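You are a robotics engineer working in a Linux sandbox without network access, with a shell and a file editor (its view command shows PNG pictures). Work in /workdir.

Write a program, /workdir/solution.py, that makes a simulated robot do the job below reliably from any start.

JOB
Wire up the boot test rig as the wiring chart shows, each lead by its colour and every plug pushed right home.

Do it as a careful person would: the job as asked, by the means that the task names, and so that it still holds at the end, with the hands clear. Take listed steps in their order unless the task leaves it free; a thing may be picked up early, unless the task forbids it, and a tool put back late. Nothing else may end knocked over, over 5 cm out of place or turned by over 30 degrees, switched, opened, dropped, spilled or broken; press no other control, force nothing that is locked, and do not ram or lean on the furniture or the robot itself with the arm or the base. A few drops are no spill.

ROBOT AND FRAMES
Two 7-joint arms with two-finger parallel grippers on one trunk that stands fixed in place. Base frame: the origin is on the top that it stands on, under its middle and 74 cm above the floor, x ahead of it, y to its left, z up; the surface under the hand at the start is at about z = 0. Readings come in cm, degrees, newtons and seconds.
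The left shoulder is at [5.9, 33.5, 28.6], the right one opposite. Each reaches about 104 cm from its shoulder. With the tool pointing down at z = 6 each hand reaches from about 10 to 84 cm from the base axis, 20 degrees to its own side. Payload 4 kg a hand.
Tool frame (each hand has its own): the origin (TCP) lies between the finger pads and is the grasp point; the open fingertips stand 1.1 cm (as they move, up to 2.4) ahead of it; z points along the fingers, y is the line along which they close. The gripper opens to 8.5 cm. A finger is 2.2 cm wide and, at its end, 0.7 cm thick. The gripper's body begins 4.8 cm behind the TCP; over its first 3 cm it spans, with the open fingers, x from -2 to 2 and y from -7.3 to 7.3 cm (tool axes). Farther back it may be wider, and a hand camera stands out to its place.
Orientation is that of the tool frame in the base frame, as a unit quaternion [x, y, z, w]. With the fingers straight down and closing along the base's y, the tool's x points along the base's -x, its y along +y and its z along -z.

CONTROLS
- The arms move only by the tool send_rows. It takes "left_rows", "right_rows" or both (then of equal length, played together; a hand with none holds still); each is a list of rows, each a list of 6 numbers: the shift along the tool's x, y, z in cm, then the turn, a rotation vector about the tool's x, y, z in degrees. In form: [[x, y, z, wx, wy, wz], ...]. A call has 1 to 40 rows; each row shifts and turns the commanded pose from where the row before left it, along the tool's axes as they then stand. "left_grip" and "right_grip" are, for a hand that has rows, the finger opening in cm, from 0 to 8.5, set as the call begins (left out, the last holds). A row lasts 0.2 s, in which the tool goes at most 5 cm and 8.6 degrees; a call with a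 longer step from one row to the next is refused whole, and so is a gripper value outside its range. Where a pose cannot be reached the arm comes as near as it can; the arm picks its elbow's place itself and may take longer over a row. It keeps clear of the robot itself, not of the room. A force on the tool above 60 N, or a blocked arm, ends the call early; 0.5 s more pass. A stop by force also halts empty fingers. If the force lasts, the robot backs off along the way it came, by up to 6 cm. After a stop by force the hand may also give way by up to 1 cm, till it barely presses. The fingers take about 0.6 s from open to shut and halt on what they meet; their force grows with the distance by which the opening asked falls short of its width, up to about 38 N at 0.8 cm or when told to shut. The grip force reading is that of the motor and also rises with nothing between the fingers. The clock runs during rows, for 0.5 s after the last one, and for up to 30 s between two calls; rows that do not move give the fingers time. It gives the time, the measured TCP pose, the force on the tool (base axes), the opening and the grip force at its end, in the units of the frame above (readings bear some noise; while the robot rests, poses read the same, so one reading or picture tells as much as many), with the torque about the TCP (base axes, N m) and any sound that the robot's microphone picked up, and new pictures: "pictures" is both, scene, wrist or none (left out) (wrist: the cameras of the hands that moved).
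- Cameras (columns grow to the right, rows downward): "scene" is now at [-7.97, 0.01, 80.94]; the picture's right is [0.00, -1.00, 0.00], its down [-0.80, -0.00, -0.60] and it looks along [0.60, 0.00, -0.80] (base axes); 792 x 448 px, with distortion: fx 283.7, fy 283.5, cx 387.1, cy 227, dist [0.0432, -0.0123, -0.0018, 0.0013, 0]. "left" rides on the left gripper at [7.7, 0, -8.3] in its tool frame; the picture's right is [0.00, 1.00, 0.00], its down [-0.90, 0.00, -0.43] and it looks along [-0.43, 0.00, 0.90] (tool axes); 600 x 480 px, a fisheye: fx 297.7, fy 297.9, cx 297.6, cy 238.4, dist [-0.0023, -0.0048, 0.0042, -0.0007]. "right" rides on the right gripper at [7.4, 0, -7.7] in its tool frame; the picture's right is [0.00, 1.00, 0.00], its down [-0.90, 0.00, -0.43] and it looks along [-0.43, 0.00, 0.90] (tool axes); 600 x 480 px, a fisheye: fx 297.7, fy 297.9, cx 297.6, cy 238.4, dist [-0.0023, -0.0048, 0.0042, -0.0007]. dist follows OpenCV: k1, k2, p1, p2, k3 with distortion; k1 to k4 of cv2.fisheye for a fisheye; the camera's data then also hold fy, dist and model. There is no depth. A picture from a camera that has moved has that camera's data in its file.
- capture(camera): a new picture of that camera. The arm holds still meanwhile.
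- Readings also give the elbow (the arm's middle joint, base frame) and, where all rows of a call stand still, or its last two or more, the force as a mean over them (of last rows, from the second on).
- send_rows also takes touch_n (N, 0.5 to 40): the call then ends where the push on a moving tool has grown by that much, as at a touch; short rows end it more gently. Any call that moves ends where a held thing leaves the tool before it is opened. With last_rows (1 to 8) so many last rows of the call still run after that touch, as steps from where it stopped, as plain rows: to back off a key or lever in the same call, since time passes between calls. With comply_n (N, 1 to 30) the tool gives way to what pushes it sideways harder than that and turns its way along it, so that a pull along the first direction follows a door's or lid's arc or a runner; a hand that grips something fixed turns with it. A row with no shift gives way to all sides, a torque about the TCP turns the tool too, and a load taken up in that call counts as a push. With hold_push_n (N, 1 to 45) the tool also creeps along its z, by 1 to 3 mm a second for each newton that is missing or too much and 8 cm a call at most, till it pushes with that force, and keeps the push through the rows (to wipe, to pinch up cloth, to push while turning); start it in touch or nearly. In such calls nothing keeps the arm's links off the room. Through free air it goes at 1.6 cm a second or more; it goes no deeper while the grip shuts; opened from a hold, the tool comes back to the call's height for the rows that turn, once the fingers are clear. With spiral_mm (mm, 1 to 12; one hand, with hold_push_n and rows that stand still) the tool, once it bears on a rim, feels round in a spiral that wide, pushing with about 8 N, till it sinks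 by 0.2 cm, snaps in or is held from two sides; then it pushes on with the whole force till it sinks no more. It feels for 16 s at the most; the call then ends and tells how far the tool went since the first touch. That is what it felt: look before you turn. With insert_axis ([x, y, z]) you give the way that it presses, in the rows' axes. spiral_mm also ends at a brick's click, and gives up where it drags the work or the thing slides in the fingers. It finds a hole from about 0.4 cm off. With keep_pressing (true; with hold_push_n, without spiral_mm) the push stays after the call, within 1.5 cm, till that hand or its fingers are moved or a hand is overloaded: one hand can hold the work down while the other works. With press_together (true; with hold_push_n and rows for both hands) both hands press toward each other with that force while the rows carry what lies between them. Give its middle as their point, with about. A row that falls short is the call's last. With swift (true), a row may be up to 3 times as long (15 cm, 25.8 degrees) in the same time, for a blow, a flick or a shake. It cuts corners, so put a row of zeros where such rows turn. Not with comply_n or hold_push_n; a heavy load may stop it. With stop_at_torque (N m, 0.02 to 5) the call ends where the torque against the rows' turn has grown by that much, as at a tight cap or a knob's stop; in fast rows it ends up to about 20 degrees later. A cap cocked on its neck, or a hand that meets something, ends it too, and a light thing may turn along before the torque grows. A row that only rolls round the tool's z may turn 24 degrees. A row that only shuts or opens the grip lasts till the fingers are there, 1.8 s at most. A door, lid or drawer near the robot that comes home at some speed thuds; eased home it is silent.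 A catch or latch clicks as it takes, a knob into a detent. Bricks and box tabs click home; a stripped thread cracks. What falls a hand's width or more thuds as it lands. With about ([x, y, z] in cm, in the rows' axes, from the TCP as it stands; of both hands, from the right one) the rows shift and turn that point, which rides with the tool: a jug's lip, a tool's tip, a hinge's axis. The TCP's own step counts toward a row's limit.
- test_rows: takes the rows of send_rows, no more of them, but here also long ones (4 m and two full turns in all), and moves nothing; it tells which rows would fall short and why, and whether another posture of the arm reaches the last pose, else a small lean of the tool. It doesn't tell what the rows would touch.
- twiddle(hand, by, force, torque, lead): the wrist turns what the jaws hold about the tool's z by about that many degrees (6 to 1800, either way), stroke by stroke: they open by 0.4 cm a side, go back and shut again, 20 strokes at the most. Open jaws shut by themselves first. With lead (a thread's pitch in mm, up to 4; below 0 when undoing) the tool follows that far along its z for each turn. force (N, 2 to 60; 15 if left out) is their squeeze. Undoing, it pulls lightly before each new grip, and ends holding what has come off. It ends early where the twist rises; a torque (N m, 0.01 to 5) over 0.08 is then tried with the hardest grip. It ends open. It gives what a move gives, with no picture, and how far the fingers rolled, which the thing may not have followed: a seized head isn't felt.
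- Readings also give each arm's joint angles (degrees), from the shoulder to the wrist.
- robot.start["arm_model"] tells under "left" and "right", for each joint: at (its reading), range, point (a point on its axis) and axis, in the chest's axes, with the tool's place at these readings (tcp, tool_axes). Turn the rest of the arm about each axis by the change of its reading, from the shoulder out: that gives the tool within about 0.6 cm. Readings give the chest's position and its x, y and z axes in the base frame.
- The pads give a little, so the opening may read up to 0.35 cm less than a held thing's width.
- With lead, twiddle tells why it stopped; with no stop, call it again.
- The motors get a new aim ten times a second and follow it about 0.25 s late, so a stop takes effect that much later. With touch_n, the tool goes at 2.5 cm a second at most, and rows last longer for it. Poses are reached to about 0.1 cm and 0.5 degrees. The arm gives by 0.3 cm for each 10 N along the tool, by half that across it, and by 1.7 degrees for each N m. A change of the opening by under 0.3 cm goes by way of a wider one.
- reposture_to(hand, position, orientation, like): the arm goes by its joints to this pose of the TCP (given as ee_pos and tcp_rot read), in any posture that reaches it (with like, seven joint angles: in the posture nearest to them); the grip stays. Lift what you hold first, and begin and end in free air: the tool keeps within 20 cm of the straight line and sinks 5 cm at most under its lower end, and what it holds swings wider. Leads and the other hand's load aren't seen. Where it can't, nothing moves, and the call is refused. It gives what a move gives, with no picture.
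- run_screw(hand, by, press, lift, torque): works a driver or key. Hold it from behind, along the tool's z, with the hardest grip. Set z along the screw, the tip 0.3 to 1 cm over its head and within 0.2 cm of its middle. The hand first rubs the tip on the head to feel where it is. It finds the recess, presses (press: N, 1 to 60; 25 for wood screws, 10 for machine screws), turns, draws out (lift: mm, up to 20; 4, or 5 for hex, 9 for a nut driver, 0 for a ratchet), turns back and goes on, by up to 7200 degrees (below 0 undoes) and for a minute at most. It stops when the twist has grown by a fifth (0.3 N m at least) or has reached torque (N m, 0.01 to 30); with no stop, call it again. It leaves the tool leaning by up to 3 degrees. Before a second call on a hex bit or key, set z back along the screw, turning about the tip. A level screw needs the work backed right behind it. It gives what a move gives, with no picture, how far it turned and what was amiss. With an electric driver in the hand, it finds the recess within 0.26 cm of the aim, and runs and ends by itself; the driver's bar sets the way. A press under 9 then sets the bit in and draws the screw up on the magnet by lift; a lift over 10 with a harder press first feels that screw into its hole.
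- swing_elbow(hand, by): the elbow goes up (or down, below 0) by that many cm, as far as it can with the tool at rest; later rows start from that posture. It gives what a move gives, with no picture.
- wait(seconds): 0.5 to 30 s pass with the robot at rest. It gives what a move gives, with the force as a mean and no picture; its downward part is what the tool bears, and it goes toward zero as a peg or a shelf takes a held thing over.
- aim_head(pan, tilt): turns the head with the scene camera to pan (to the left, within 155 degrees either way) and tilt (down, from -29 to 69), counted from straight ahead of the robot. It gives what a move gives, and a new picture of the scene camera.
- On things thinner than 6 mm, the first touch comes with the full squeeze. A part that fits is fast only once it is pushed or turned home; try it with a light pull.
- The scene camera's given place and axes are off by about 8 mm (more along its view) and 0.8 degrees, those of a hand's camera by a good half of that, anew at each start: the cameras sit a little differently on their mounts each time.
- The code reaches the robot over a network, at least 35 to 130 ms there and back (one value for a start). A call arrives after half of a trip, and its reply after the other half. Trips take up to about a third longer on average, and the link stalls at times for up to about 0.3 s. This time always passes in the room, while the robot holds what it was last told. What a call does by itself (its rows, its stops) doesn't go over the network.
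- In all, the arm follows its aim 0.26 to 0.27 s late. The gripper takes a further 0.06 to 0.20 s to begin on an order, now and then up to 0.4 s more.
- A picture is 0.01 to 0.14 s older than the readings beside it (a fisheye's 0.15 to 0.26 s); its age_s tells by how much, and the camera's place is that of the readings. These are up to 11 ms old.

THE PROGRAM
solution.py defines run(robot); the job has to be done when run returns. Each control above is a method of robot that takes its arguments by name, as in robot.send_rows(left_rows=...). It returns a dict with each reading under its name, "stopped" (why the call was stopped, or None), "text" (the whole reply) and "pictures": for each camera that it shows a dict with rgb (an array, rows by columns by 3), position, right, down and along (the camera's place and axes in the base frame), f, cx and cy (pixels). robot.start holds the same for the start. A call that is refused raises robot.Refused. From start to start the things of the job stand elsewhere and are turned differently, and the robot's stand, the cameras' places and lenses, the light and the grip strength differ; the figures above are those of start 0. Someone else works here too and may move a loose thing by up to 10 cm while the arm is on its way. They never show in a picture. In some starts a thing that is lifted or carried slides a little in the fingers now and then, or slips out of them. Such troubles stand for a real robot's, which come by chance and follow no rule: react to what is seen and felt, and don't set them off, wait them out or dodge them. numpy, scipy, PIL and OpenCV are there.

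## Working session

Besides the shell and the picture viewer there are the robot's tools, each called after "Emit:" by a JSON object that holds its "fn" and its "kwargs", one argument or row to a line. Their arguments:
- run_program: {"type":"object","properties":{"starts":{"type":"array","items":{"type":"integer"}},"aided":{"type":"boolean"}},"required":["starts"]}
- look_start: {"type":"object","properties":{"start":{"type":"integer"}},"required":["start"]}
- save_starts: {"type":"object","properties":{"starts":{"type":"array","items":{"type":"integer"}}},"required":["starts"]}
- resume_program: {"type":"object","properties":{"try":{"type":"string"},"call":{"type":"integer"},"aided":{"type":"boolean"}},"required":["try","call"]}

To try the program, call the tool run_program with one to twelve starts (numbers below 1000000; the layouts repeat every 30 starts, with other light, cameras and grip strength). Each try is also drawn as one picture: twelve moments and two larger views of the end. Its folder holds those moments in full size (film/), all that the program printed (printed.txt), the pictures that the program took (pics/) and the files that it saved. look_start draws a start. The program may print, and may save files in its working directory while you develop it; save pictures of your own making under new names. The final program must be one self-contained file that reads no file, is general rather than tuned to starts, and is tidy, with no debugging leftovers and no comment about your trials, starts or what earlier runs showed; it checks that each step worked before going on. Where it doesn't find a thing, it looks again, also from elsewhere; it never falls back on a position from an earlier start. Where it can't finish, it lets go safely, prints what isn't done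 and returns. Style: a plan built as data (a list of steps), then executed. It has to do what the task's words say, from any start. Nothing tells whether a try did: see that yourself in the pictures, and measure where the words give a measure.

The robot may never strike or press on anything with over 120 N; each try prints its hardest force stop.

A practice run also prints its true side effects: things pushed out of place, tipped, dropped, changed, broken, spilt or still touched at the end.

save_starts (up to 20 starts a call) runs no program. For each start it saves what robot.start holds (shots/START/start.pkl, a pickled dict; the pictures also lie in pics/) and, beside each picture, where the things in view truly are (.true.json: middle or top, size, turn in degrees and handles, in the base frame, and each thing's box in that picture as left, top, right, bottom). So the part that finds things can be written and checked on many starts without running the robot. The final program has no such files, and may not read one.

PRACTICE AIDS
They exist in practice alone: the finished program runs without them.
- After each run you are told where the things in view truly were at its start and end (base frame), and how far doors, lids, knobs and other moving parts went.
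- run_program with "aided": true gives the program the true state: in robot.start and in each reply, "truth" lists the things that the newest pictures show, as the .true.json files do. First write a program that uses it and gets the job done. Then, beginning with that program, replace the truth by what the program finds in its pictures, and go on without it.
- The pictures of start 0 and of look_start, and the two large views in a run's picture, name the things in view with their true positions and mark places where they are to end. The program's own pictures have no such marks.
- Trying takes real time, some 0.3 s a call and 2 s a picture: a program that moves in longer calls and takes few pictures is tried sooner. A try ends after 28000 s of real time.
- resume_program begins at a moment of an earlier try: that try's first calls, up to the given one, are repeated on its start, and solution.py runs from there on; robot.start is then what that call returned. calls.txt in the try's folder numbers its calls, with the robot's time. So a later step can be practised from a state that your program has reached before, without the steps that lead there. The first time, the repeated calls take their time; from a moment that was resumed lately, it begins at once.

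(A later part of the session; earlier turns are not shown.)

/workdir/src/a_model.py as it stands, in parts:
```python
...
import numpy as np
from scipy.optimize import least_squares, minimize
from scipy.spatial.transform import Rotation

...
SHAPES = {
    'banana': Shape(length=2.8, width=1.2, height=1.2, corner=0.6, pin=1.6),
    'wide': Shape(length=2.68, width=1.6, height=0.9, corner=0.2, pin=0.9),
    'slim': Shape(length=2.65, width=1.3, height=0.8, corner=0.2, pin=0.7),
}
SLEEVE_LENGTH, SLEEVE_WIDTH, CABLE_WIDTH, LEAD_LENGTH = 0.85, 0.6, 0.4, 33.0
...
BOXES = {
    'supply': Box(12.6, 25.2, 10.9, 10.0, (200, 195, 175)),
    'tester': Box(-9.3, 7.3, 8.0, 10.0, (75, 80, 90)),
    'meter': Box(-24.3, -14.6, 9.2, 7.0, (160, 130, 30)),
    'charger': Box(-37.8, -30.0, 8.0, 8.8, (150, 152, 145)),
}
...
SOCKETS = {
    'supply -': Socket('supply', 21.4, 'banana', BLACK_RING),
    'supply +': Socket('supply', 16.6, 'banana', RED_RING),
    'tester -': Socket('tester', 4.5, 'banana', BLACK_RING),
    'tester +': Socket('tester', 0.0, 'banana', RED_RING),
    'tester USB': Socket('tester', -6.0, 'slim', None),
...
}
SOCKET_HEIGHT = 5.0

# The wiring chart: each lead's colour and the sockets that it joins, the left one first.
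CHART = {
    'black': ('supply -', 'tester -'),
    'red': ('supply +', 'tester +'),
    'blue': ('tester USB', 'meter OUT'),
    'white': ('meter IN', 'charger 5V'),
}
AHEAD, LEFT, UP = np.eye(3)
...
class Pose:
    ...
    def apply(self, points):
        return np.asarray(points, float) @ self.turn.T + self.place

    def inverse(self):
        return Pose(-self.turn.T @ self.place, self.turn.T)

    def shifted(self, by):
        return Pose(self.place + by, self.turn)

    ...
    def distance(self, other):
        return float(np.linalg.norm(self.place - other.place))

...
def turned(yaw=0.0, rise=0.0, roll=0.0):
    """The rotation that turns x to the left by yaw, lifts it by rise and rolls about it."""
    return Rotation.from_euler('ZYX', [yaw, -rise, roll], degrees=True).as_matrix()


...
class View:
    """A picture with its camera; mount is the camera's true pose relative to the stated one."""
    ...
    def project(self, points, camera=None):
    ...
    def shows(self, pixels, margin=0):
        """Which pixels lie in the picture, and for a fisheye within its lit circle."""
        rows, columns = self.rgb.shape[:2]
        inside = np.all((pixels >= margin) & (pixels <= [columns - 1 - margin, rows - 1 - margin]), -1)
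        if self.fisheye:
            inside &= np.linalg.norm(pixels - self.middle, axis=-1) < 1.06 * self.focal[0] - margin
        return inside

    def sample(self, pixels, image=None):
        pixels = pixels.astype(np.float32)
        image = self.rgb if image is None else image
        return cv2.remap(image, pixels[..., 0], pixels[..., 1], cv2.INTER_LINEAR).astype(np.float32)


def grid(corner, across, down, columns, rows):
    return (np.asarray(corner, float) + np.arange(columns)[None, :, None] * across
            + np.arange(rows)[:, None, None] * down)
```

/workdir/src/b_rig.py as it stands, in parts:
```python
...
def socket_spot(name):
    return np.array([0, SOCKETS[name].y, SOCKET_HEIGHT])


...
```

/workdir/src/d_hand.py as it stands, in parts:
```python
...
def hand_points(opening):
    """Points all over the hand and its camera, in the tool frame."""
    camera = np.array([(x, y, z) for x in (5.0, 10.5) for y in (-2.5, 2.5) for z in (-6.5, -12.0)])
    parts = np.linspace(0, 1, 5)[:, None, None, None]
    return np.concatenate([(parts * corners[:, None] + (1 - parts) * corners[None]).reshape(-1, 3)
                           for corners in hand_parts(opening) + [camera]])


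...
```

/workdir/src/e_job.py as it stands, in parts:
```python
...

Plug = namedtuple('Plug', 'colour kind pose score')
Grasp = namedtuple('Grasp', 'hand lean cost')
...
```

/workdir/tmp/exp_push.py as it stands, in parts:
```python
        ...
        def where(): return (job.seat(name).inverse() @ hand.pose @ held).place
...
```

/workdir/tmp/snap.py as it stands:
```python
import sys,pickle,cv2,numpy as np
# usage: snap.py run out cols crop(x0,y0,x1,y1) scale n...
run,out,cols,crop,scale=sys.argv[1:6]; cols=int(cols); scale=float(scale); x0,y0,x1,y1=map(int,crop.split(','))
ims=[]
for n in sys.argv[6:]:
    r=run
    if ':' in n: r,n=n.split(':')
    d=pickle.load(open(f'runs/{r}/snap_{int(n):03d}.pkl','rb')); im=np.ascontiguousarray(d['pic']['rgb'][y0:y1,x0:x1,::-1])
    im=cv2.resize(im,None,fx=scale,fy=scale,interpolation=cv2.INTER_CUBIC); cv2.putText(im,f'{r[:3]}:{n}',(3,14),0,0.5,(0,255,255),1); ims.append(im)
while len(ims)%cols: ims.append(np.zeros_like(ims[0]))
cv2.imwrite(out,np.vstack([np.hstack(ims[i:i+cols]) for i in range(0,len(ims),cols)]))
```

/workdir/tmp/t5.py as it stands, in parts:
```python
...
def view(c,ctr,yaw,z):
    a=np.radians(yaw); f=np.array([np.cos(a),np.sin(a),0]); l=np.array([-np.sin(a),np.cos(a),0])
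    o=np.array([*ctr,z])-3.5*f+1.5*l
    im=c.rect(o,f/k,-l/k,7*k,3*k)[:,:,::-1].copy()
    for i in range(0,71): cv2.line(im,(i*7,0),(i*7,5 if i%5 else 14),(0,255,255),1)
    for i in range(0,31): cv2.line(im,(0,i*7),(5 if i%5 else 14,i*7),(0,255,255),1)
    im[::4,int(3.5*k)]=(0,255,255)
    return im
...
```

```bash
cd /workdir; cat > src/c_plugs.py <<'EOF'
# ------------------------------------------------------------------------------------------------
# Finding the plugs

Plug = namedtuple('Plug', 'kind pose score')


def rod(front, back, width, height, corner):
    """The corners of a bar along x with rounded edges."""
    angles = np.radians(np.arange(11.25, 360, 22.5))
    ring = np.stack([np.cos(angles), np.sin(angles)], -1)
    ring = np.sign(ring) * (np.array([width, height]) / 2 - corner) + ring * corner
    return np.array([(x, y, z) for x in (front, back) for y, z in ring])


def plug_parts(kind):
    """A plug's body, sleeve and first bit of cable, and its metal pin."""
    shape = SHAPES[kind]
    sleeve_end = -shape.length - SLEEVE_LENGTH
    return [rod(0, -shape.length, shape.width, shape.height, shape.corner),
            rod(-shape.length, sleeve_end, SLEEVE_WIDTH, SLEEVE_WIDTH, SLEEVE_WIDTH / 2),
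            rod(sleeve_end, sleeve_end - 0.8, CABLE_WIDTH, CABLE_WIDTH, CABLE_WIDTH / 2),
            rod(shape.pin + 0.2, 0.15, shape.width - 0.1, 0.6, 0.2)]


def fill(image, points, value):
    hull = cv2.convexHull(np.round(np.clip(points, -2e4, 2e4) * 16).astype(np.int32))
    cv2.fillConvexPoly(image, hull, value, shift=4)


class TopView:
    """A hand camera's picture laid flat on the bench, with a map for each lead's colour."""
    STEP, LEVEL = 0.08, 0.4

    def __init__(self, view, rig, hand_points):
        self.eye = view.camera.place
        self.corner = np.array([rig.place[0] + 2.5, self.eye[1] + 1.05 * self.eye[2], self.LEVEL])
        columns = 8 * int(2.1 * self.eye[2] / self.STEP / 8)
        rows = 8 * int((self.corner[0] - self.eye[0] + 0.9 * self.eye[2]) / self.STEP / 8)
        spots = grid(self.corner, -LEFT * self.STEP, -AHEAD * self.STEP, columns, rows)
        pixels = view.project(spots)
        hand = np.zeros(view.rgb.shape[:2], np.uint8)
        fill(hand, view.project(hand_points), 1)
        hidden = view.sample(pixels, cv2.dilate(hand, np.ones((9, 9), np.uint8))).astype(np.uint8)
        for box in BOXES.values():
            fill(hidden, self.cells(rig.apply([(x, y, z) for x in (-0.15, box.depth) for z in (0, box.height)
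                                               for y in (box.right - 0.2, box.left + 0.2)])), 1)
        across = spots[..., 1] - rig.place[1]
        visible = view.shows(pixels, 8) & (hidden == 0) & (across > BENCH_RIGHT + 4) & (across < BENCH_LEFT - 4)
        self.visible = visible.astype(np.float32)
        self.maps = {colour: np.clip(share, 0, 1) * self.visible
                     for colour, share in self.colour_shares(view.sample(pixels), visible).items()}

    @staticmethod
    def colour_shares(rgb, visible):
        """How far each spot differs from the bare bench around it toward each lead's colour."""
        weight = visible.astype(np.float32)[..., None]
        near = [cv2.blur(image, (81, 81)) for image in (rgb * weight, np.repeat(weight, 3, -1))]
        patched = np.where(visible[..., None], rgb, near[0] / (near[1] + 1e-6))
        small = cv2.resize(patched, None, fx=0.25, fy=0.25, interpolation=cv2.INTER_AREA)
        bench = cv2.medianBlur(np.round(np.clip(small, 0, 255)).astype(np.uint8), 15).astype(np.float32)
        bench = cv2.resize(cv2.blur(bench, (3, 3)), rgb.shape[1::-1]) + 2
        r, g, b = np.moveaxis((rgb + 2) / bench, -1, 0)
        red, blue = (r - g) / (r + g + b) / 0.26 - 0.1, (b - r) / (r + g + b) / 0.17 - 0.1
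        grey = np.clip(1 - 2 * np.maximum(red, blue), 0, 1)
        headroom = np.clip(257 - bench, 6, 0.65 * bench)
        return {'red': red, 'blue': blue, 'black': grey * (0.86 - np.maximum(r, b)) / 0.3,
                'white': grey * (((rgb + 2 - bench) / headroom)[..., :2].mean(-1) * 1.15 - 0.15)}

    def cells(self, points):
        """Where points show in the maps, as column and row."""
        sight = np.asarray(points, float) - self.eye
        flat = self.eye + sight * (self.LEVEL - self.eye[2]) / np.minimum(sight[..., 2:], -1.0)
        return (self.corner - flat)[..., 1::-1] / self.STEP

    def spots(self, rows, columns):
        return self.corner - self.STEP * np.stack([rows, columns, np.zeros_like(rows)], -1)

    def read(self, image, points):
        return map_coordinates(image, np.moveaxis(self.cells(points)[..., ::-1], -1, 0), order=1)

    def outline(self, kind, pose):
        """Spots on and around a plug at this pose, and how much of each the plug would cover."""
        parts = [self.cells(pose.apply(part)) for part in plug_parts(kind)]
        first = np.floor(np.concatenate(parts).min(0)) - 12
        size = (np.concatenate(parts).max(0) + 12 - first).astype(int)[::-1]
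        fine, pin = np.zeros(size * 4, np.float32), np.zeros(size, np.uint8)
        for part in parts[:3]:
            fill(fine, (part - first) * 4 + 1.5, 1.0)
        fill(pin, parts[3] - first, 1)
        cover = cv2.resize(fine, tuple(size[::-1].tolist()), interpolation=cv2.INTER_AREA)
        around = cv2.distanceTransform((cover < 0.5).astype(np.uint8), cv2.DIST_L2, 3) < 0.55 / self.STEP
        rows, columns = np.nonzero(around & (pin == 0))
        spots = self.spots(rows + first[1], columns + first[0])
        keep = pose.inverse().apply(spots)[:, 0] > pose.inverse().apply(
            self.spots(*parts[2][16:].mean(0)[::-1]))[0] + 0.2
        return spots[keep], cv2.GaussianBlur(cover, (0, 0), 1.0)[rows, columns][keep]

    def fit(self, colour, kind, pose, usable):
        """The plug near this pose that best matches a colour's map; its score is 1 at best."""
        for _ in range(2):
            spots, cover = self.outline(kind, pose)
            weight = self.read(usable, spots)
            middle = Pose(pose.apply(-1.6 * AHEAD) * (1, 1, 0))

            def moved(values):
                return middle @ Pose((*values[:2], 0), turned(values[2] * 30)) @ middle.inverse()

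            def misses(values):
                return np.append(weight * (self.read(self.maps[colour], moved(values).apply(spots)) - cover), values)

            best = least_squares(misses, np.zeros(3), max_nfev=12)
            pose = moved(best.x) @ pose
        seen = np.sum(weight * cover ** 2)
        return Plug(kind, pose, (seen - 2 * best.cost) / max(seen, 0.7 * np.sum(cover ** 2)))

    def usable(self, colour):
        """Where a colour's map can be trusted: in view and not under another lead."""
        others = [self.maps[other] for other in ('red', 'blue') if other != colour]
        return self.visible * np.clip(1 - 1.5 * np.maximum.reduce(others), 0, 1)

    def loose_plugs(self, colour, kinds, seated):
        """The plugs of a colour on the bench, best first, each as a fit for every one of kinds."""
        usable = self.usable(colour)
        for kind, pose in seated:
            fill(usable, self.cells(pose.apply(rod(0, -4.0, 2.0, 1.6, 0.5))), 0.0)
        thick = cv2.GaussianBlur(self.maps[colour] * usable, (0, 0), 0.4 / self.STEP)
        found = []
        for _ in range(6):
            row, column = np.unravel_index(np.argmax(thick), thick.shape)
            if thick[row, column] < 0.55:
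                break
            cv2.circle(thick, (int(column), int(row)), round(1.5 / self.STEP), 0.0, -1)
            guess = self.first_guess(colour, self.spots(row, column))
            fits = {kind: self.fit(colour, kind, guess.shifted(UP * SHAPES[kind].height / 2), usable) for kind in kinds}
            found.append((max(fit.score for fit in fits.values()), fits))
        plugs = []
        for score, fits in sorted(found, key=lambda entry: -entry[0]):
            middles = [other[kinds[0]].pose.apply(-1.4 * AHEAD) for other in plugs + [fits]]
            if score > 0.6 and all(np.linalg.norm(middles[-1] - middle) > 1.2 for middle in middles[:-1]):
                plugs.append(fits)
        return plugs

    def first_guess(self, colour, spot):
        """The pose on the bench of a plug whose body shows at a spot, by the side its cable leaves on."""
        x, y = np.mgrid[-4.8:1.3:0.2, -1.0:1.1:0.2].reshape(2, -1)
        plug = (x < 0) & (abs(y) < np.where(x > -2.7, 0.7, 0.3))
        flat = np.stack([x, y, 0 * x], -1)
        guesses = [Pose(spot, turned(yaw)) @ Pose(AHEAD * ahead) for yaw in range(0, 360, 10) for ahead in (0.6, 1.0, 1.4, 1.8, 2.2)]
        seen = self.read(self.maps[colour], [guess.apply(flat) for guess in guesses])
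        best = guesses[np.argmin(np.sum((seen - plug) ** 2, -1))]
        return best.shifted(-UP * self.LEVEL)


EOF
python - <<'EOF'
s=open('/workdir/src/a_model.py').read()
s=s.replace("from scipy.optimize import least_squares, minimize\n","from scipy.ndimage import map_coordinates\nfrom scipy.optimize import least_squares\n")
s=s.replace("SOCKET_HEIGHT = 5.0\n","SOCKET_HEIGHT = 5.0\nBENCH_LEFT, BENCH_RIGHT = 55.0, -65.0  # a wall rises from the right edge\n")
open('/workdir/src/a_model.py','w').write(s)
EOF
cat > tmp/tp.py <<'EOF'
import pickle,sys,glob,time
for f in ('a_model','b_rig','c_plugs','d_hand'): exec(open(f'src/{f}.py').read())
np.set_printoptions(precision=2,suppress=True,linewidth=200)
FRONT = {'banana': 1.0, 'wide': 1.33, 'slim': 1.43}
def true_plugs(truth):
    out=[]
    for t in truth:
        w=t['name'].split()
        if w[-1]=='plug':
            turn=turned(t['yaw']+90); out.append((w[0],w[1],Pose(np.array(t['centre'])+turn[:,0]*FRONT[w[1]],turn),t))
    return out
def load(f):
    d=pickle.load(open(f,'rb'))
    if d['mount'] is None or d['rig'] is None: return None
    v=View(d['pic'],Pose(*d['mount'])); rig=Pose(*d['rig']); tool=Pose(*d['tool'])
    d['top']=TopView(v,rig,tool.apply(finger_points(d['width']))); d['view']=v; d['rigp']=rig
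    return d
def finger_points(opening):
    p=hand_points(opening); return p[p[:,2]>-7.1][p[p[:,2]>-7.1][:,0]<3]
def draw(top,plugs):
    m=top.maps; im=np.zeros(top.visible.shape+(3,),np.float32)+top.visible[...,None]*110
    for c,col in (('red',(0,0,255)),('blue',(255,80,0)),('black',(0,0,0)),('white',(255,255,255))): im+=m[c][...,None]*(np.array(col)-im)
    im=im.astype(np.uint8)
    for p in plugs:
        for part in plug_parts(p.kind)[:2]:
            cv2.polylines(im,[cv2.convexHull(np.round(top.cells(p.pose.apply(part))*16).astype(np.int32))],True,(0,255,0),1,cv2.LINE_AA,4)
    return im
if __name__=='__main__':
  for f in sorted(sum([glob.glob(a) for a in sys.argv[1:]],[])):
    t0=time.time(); d=load(f)
    if d is None or d['tool'][0][2]<8 or d['width']<1.9: continue
    top=d['top']; T=true_plugs(d['pic']['truth']); allp=[]
    for colour,names in CHART.items():
        kinds=sorted({SOCKETS[n].kind for n in names})
        seated=[(SOCKETS[n].kind,d['rigp']@Pose(socket_spot(n))) for n in d['seated']]
        used=set()
        for fits in top.loose_plugs(colour,kinds,seated):
            p=max(fits.values(),key=lambda p:p.score); allp.append(p)
            i=min(range(len(T)),key=lambda i:T[i][2].distance(p.pose)+100*(T[i][0]!=colour)); t=T[i]
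            e=(t[2].inverse()@p.pose); bad=np.linalg.norm(e.place)>1 or abs(e.yaw)>20
            if not bad: used.add(i)
            ang=np.degrees(np.arctan2(np.linalg.norm((p.pose.place-top.eye)[:2]),top.eye[2]))
            print(f[5:15],f[-7:-4],'FALSE' if bad else ('KIND' if t[1]!=p.kind else 'ok'),colour,t[1],{k:round(v.score,2) for k,v in fits.items()},e.place[:2],round(e.yaw,1),'h%d a%d'%(top.eye[2],ang), p.pose.place if bad else '')
        for i,t in enumerate(T):
            if t[0]==colour and i not in used and t[2].place[2]<2 and top.read(top.visible,t[2].apply([(0,0,0),(-4,0,0)])).min()>0.9: print(f[5:15],f[-7:-4],'MISSED',colour,t[1],t[2].place)
    cv2.imwrite(f'tmp/top_{f[5:15].strip("/")}_{f[-7:-4]}.png',draw(top,allp)); print('   t',round(time.time()-t0,2))
EOF
python tmp/tp.py 'runs/008_start*/snap*' > tmp/o.txt; grep -c ok tmp/o.txt; grep -v '   t' tmp/o.txt | grep -v ' ok '; grep '   t' tmp/o.txt | head -3;  grep ' ok ' tmp/o.txt | sed 's/np.float[0-9]*//g' | awk 'NR%3==0'
```

```text
138
008_start1 011 FALSE black banana {'banana': np.float64(0.76)} [-1.72 -0.4 ] -1.8 h28 a30 [28.64 30.76  0.6 ]
008_start1 036 FALSE black banana {'banana': np.float64(0.73)} [-1.39 -0.16] 3.5 h28 a37 [28.77 31.14  0.6 ]
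008_start1 036 FALSE blue wide {'slim': np.float64(0.6), 'wide': np.float64(0.53)} [-7.92 -4.1 ] -31.3 h28 a47 [ 37.01 -20.7    0.4 ]
008_start1 042 FALSE black banana {'banana': np.float64(0.78)} [-1.43 -0.48] -2.1 h28 a38 [28.92 30.86  0.6 ]
008_start1 042 FALSE blue wide {'slim': np.float64(0.65), 'wide': np.float64(0.51)} [-5.28 -5.01] -28.3 h28 a48 [ 39.65 -21.61   0.4 ]
008_start1 043 FALSE black banana {'banana': np.float64(0.75)} [-1.3  -0.45] -2.7 h15 a42 [34.11 23.56  0.6 ]
008_start1 048 FALSE black banana {'banana': np.float64(0.75)} [-1.59 -0.46] -2.3 h28 a31 [28.78 30.79  0.6 ]
008_start1 049 FALSE black banana {'banana': np.float64(0.78)} [-1.6   0.01] -4.0 h15 a41 [33.61 23.77  0.6 ]
008_start1 049 FALSE black banana {'banana': np.float64(0.62)} [-13.49   0.04] -178.1 h15 a31 [23.85 16.97  0.6 ]
008_start2 012 FALSE black banana {'banana': np.float64(0.74)} [-15.51 -54.1 ] -100.7 h28 a17 [ 10.03 -36.73   0.6 ]
008_start2 012 FALSE black banana {'banana': np.float64(0.6)} [ 10.59 -29.86] 5.0 h28 a43 [ 38.15 -14.86   0.6 ]
008_start2 013 KIND white wide {'slim': np.float64(0.96), 'wide': np.float64(0.94)} [ 0.36 -0.29] -2.9 h15 a44 
008_start2 018 FALSE black banana {'banana': np.float64(0.83)} [-22.27 -18.72] 56.4 h28 a44 [ 6.38 -0.9   0.6 ]
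008_start2 018 FALSE black banana {'banana': np.float64(0.77)} [-15.69 -54.55] -106.1 h28 a21 [  9.81 -37.16   0.6 ]
008_start2 019 FALSE black banana {'banana': np.float64(0.88)} [-22.41 -20.45] -70.6 h28 a30 [ 6.09 -2.61  0.6 ]
008_start2 019 FALSE black banana {'banana': np.float64(0.8)} [-15.03 -54.07] -95.4 h28 a37 [ 10.51 -36.74   0.6 ]
008_start2 019 KIND white wide {'slim': np.float64(0.98), 'wide': np.float64(0.89)} [ 0.33 -0.34] -2.7 h28 a39 
008_start2 025 FALSE black banana {'banana': np.float64(0.82)} [-22.53 -20.69] -74.9 h28 a30 [ 5.95 -2.84  0.6 ]
008_start2 025 FALSE black banana {'banana': np.float64(0.78)} [-15.01 -54.07] -94.8 h28 a37 [ 10.53 -36.74   0.6 ]
008_start2 025 FALSE black banana {'banana': np.float64(0.76)} [-26.54 -10.46] 103.2 h28 a43 [2.85 7.71 0.6 ]
008_start2 025 KIND white wide {'slim': np.float64(0.97), 'wide': np.float64(0.89)} [ 0.34 -0.31] -1.9 h28 a39 
008_start2 031 FALSE blue wide {'slim': np.float64(0.62), 'wide': np.float64(0.54)} [-6.36 -4.65] -30.0 h28 a48 [ 28.57 -26.25   0.4 ]
008_start2 037 FALSE blue wide {'slim': np.float64(0.64), 'wide': np.float64(0.52)} [-6.32 -4.73] -29.3 h28 a48 [ 28.61 -26.33   0.4 ]
008_start2 038 FALSE red banana {'banana': np.float64(0.69)} [-5.1   2.91] -6.6 h15 a48 [29.9  15.01  0.6 ]
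008_start2 038 FALSE red banana {'banana': np.float64(0.6)} [-7.97  3.46] -9.1 h15 a44 [27.03 15.56  0.6 ]
008_start2 056 FALSE black banana {'banana': np.float64(0.83)} [-29.75  -3.23] -98.0 h28 a41 [ 5.25 -3.23  0.6 ]
008_start2 056 FALSE black banana {'banana': np.float64(0.77)} [-25.3  -37.27] -111.0 h28 a27 [  9.7  -37.27   0.6 ]
008_start2 056 FALSE black banana {'banana': np.float64(0.7)} [-23.57 -33.39] 64.1 h28 a20 [ 11.43 -33.39   0.6 ]
008_start7 012 KIND white wide {'slim': np.float64(0.96), 'wide': np.float64(0.95)} [ 0.16 -0.07] -1.2 h28 a22 
008_start7 031 FALSE blue wide {'slim': np.float64(0.68), 'wide': np.float64(0.61)} [-4.35 -5.  ] -22.9 h29 a48 [ 35.58 -26.6    0.4 ]
008_start7 037 FALSE black banana {'banana': np.float64(0.79)} [-1.37 -0.02] 2.9 h28 a37 [33.93 23.06  0.6 ]
008_start7 037 FALSE blue wide {'slim': np.float64(0.67), 'wide': np.float64(0.59)} [-4.39 -4.78] -24.2 h28 a48 [ 35.46 -26.32   0.4 ]
008_start7 037 MISSED blue slim [38.71 -5.58  0.5 ]
008_start7 038 FALSE black banana {'banana': np.float64(0.76)} [1.19 0.29] 10.6 h15 a51 [34.4  13.99  0.6 ]
008_start7 038 FALSE black banana {'banana': np.float64(0.69)} [-2.84  0.12] 174.6 h15 a49 [30.44 14.73  0.6 ]
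008_start7 038 FALSE blue slim {'slim': np.float64(0.67), 'wide': np.float64(0.58)} [-0.89  0.59] 12.1 h15 a45 [37.74 -5.14  0.4 ]
   t 0.65
   t 0.66
   t 0.2
008_start1 011 ok red banana {'banana': (0.99)} [ 0.08 -0.03] 0.4 h28 a27 
008_start1 012 ok red banana {'banana': (0.92)} [-0.04  0.05] 1.9 h28 a45 
008_start1 012 ok white wide {'slim': (0.93), 'wide': (0.95)} [ 0.01 -0.03] -0.5 h28 a12 
008_start1 013 ok white slim {'slim': (0.78), 'wide': (0.65)} [0.25 0.29] 1.6 h16 a40 
008_start1 018 ok blue slim {'slim': (0.99), 'wide': (0.89)} [-0.    0.13] 2.0 h28 a37 
008_start1 024 ok red banana {'banana': (0.99)} [-0.12 -0.01] 0.6 h28 a26 
008_start1 024 ok blue slim {'slim': (0.99), 'wide': (0.91)} [-0.11  0.05] 0.9 h28 a23 
008_start1 025 ok blue slim {'slim': (0.99), 'wide': (0.9)} [0.11 0.05] 0.7 h15 a38 
008_start1 030 ok red banana {'banana': (0.98)} [0.   0.07] 1.9 h28 a39 
008_start1 031 ok blue wide {'slim': (0.84), 'wide': (0.99)} [ 0.07 -0.01] -0.5 h15 a36 
008_start1 036 ok red banana {'banana': (0.99)} [0.07 0.01] 0.7 h28 a24 
008_start1 037 ok red banana {'banana': (0.99)} [ 0.26 -0.04] -0.1 h15 a38 
008_start1 042 ok red banana {'banana': (0.99)} [ 0.11 -0.  ] 0.4 h28 a26 
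008_start1 048 ok black banana {'banana': (0.92)} [ 0.11 -0.16] -0.8 h28 a25 
008_start1 049 ok black banana {'banana': (0.87)} [-0.17 -0.02] -2.8 h15 a43 
008_start2 011 ok black banana {'banana': (0.97)} [ 0.02 -0.11] 0.7 h28 a36 
008_start2 011 ok red banana {'banana': (0.99)} [0.08 0.01] -1.0 h28 a21 
008_start2 012 ok blue slim {'slim': (0.99), 'wide': (0.89)} [-0.03 -0.04] 2.5 h28 a43 
008_start2 012 ok white slim {'slim': (0.93), 'wide': (0.79)} [0.14 0.09] 0.5 h28 a24 
008_start2 018 ok red banana {'banana': (0.92)} [0.17 0.08] 1.3 h28 a46 
008_start2 018 ok white wide {'slim': (0.95), 'wide': (0.96)} [ 0.39 -0.09] -1.3 h28 a28 
008_start2 019 ok blue slim {'slim': (0.99), 'wide': (0.9)} [ 0.15 -0.02] 0.8 h28 a21 
008_start2 020 ok blue wide {'slim': (0.88), 'wide': (0.99)} [ 0.18 -0.05] -1.0 h15 a43 
008_start2 025 ok red banana {'banana': (0.98)} [0.14 0.15] 2.0 h28 a43 
008_start2 026 ok blue wide {'slim': (0.83), 'wide': (0.99)} [ 0.18 -0.02] -1.2 h15 a37 
008_start2 031 ok red banana {'banana': (0.99)} [0.14 0.02] 0.7 h28 a21 
008_start2 032 ok black banana {'banana': (0.92)} [-0.04 -0.08] 2.2 h15 a53 
008_start2 037 ok black banana {'banana': (0.96)} [ 0.11 -0.05] 0.2 h28 a31 
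008_start2 038 ok black banana {'banana': (0.97)} [0.25 0.04] 0.2 h15 a49 
008_start2 043 ok black banana {'banana': (0.96)} [ 0.02 -0.04] 0.4 h28 a27 
008_start2 049 ok black banana {'banana': (0.94)} [ 0.06 -0.03] 0.7 h28 a27 
008_start7 011 ok black banana {'banana': (0.94)} [-0.05  0.05] -0.3 h28 a22 
008_start7 011 ok red banana {'banana': (0.99)} [0.08 0.  ] -1.1 h28 a38 
008_start7 012 ok red banana {'banana': (0.99)} [0.09 0.11] 1.6 h28 a43 
008_start7 012 ok white slim {'slim': (0.96), 'wide': (0.82)} [0.19 0.07] -0.4 h28 a16 
008_start7 018 ok red banana {'banana': (0.99)} [0.09 0.12] 1.3 h28 a43 
008_start7 018 ok white slim {'slim': (0.96), 'wide': (0.82)} [0.17 0.12] 0.2 h28 a16 
008_start7 019 ok blue slim {'slim': (0.99), 'wide': (0.89)} [-0.    0.07] -0.5 h28 a22 
008_start7 020 ok blue wide {'slim': (0.87), 'wide': (0.99)} [-0.02  0.05] -1.0 h15 a41 
008_start7 025 ok red banana {'banana': (0.94)} [-0.22  0.07] -0.3 h28 a26 
008_start7 026 ok red banana {'banana': (0.99)} [0.27 0.1 ] 1.0 h15 a45 
008_start7 031 ok black banana {'banana': (0.92)} [-0.05 -0.01] 0.7 h29 a38 
008_start7 031 ok red banana {'banana': (0.99)} [0.03 0.08] -0.5 h29 a31 
008_start7 037 ok black banana {'banana': (0.91)} [-0.08 -0.02] 0.8 h28 a38 
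008_start7 038 ok red banana {'banana': (0.99)} [0.17 0.08] 0.9 h15 a35 
008_start7 043 ok blue slim {'slim': (0.89), 'wide': (0.81)} [ 0.59 -0.14] -6.0 h28 a37 
```

```bash
cd /workdir; python - <<'EOF'
import cv2,numpy as np
fs=['008_start1_043','008_start1_049','008_start2_013','008_start1_013','008_start2_019','008_start1_042']
ims=[cv2.imread(f'tmp/top_{f}.png') for f in fs]
ims=[cv2.resize(i,None,fx=900/i.shape[1],fy=900/i.shape[1],interpolation=cv2.INTER_CUBIC) for i in ims]
ims=[cv2.copyMakeBorder(i[:600],0,600-min(600,i.shape[0]),0,4,cv2.BORDER_CONSTANT) for i in ims]
cv2.imwrite('tmp/m.png',np.vstack([np.hstack(ims[i:i+2]) for i in range(0,6,2)]))
EOF
python tmp/snap.py 008_start1 tmp/m2.png 3 150,60,450,300 2 43 49 13 008_start2:13 008_start2:44 008_start7:13
```

```text
(no output)
```

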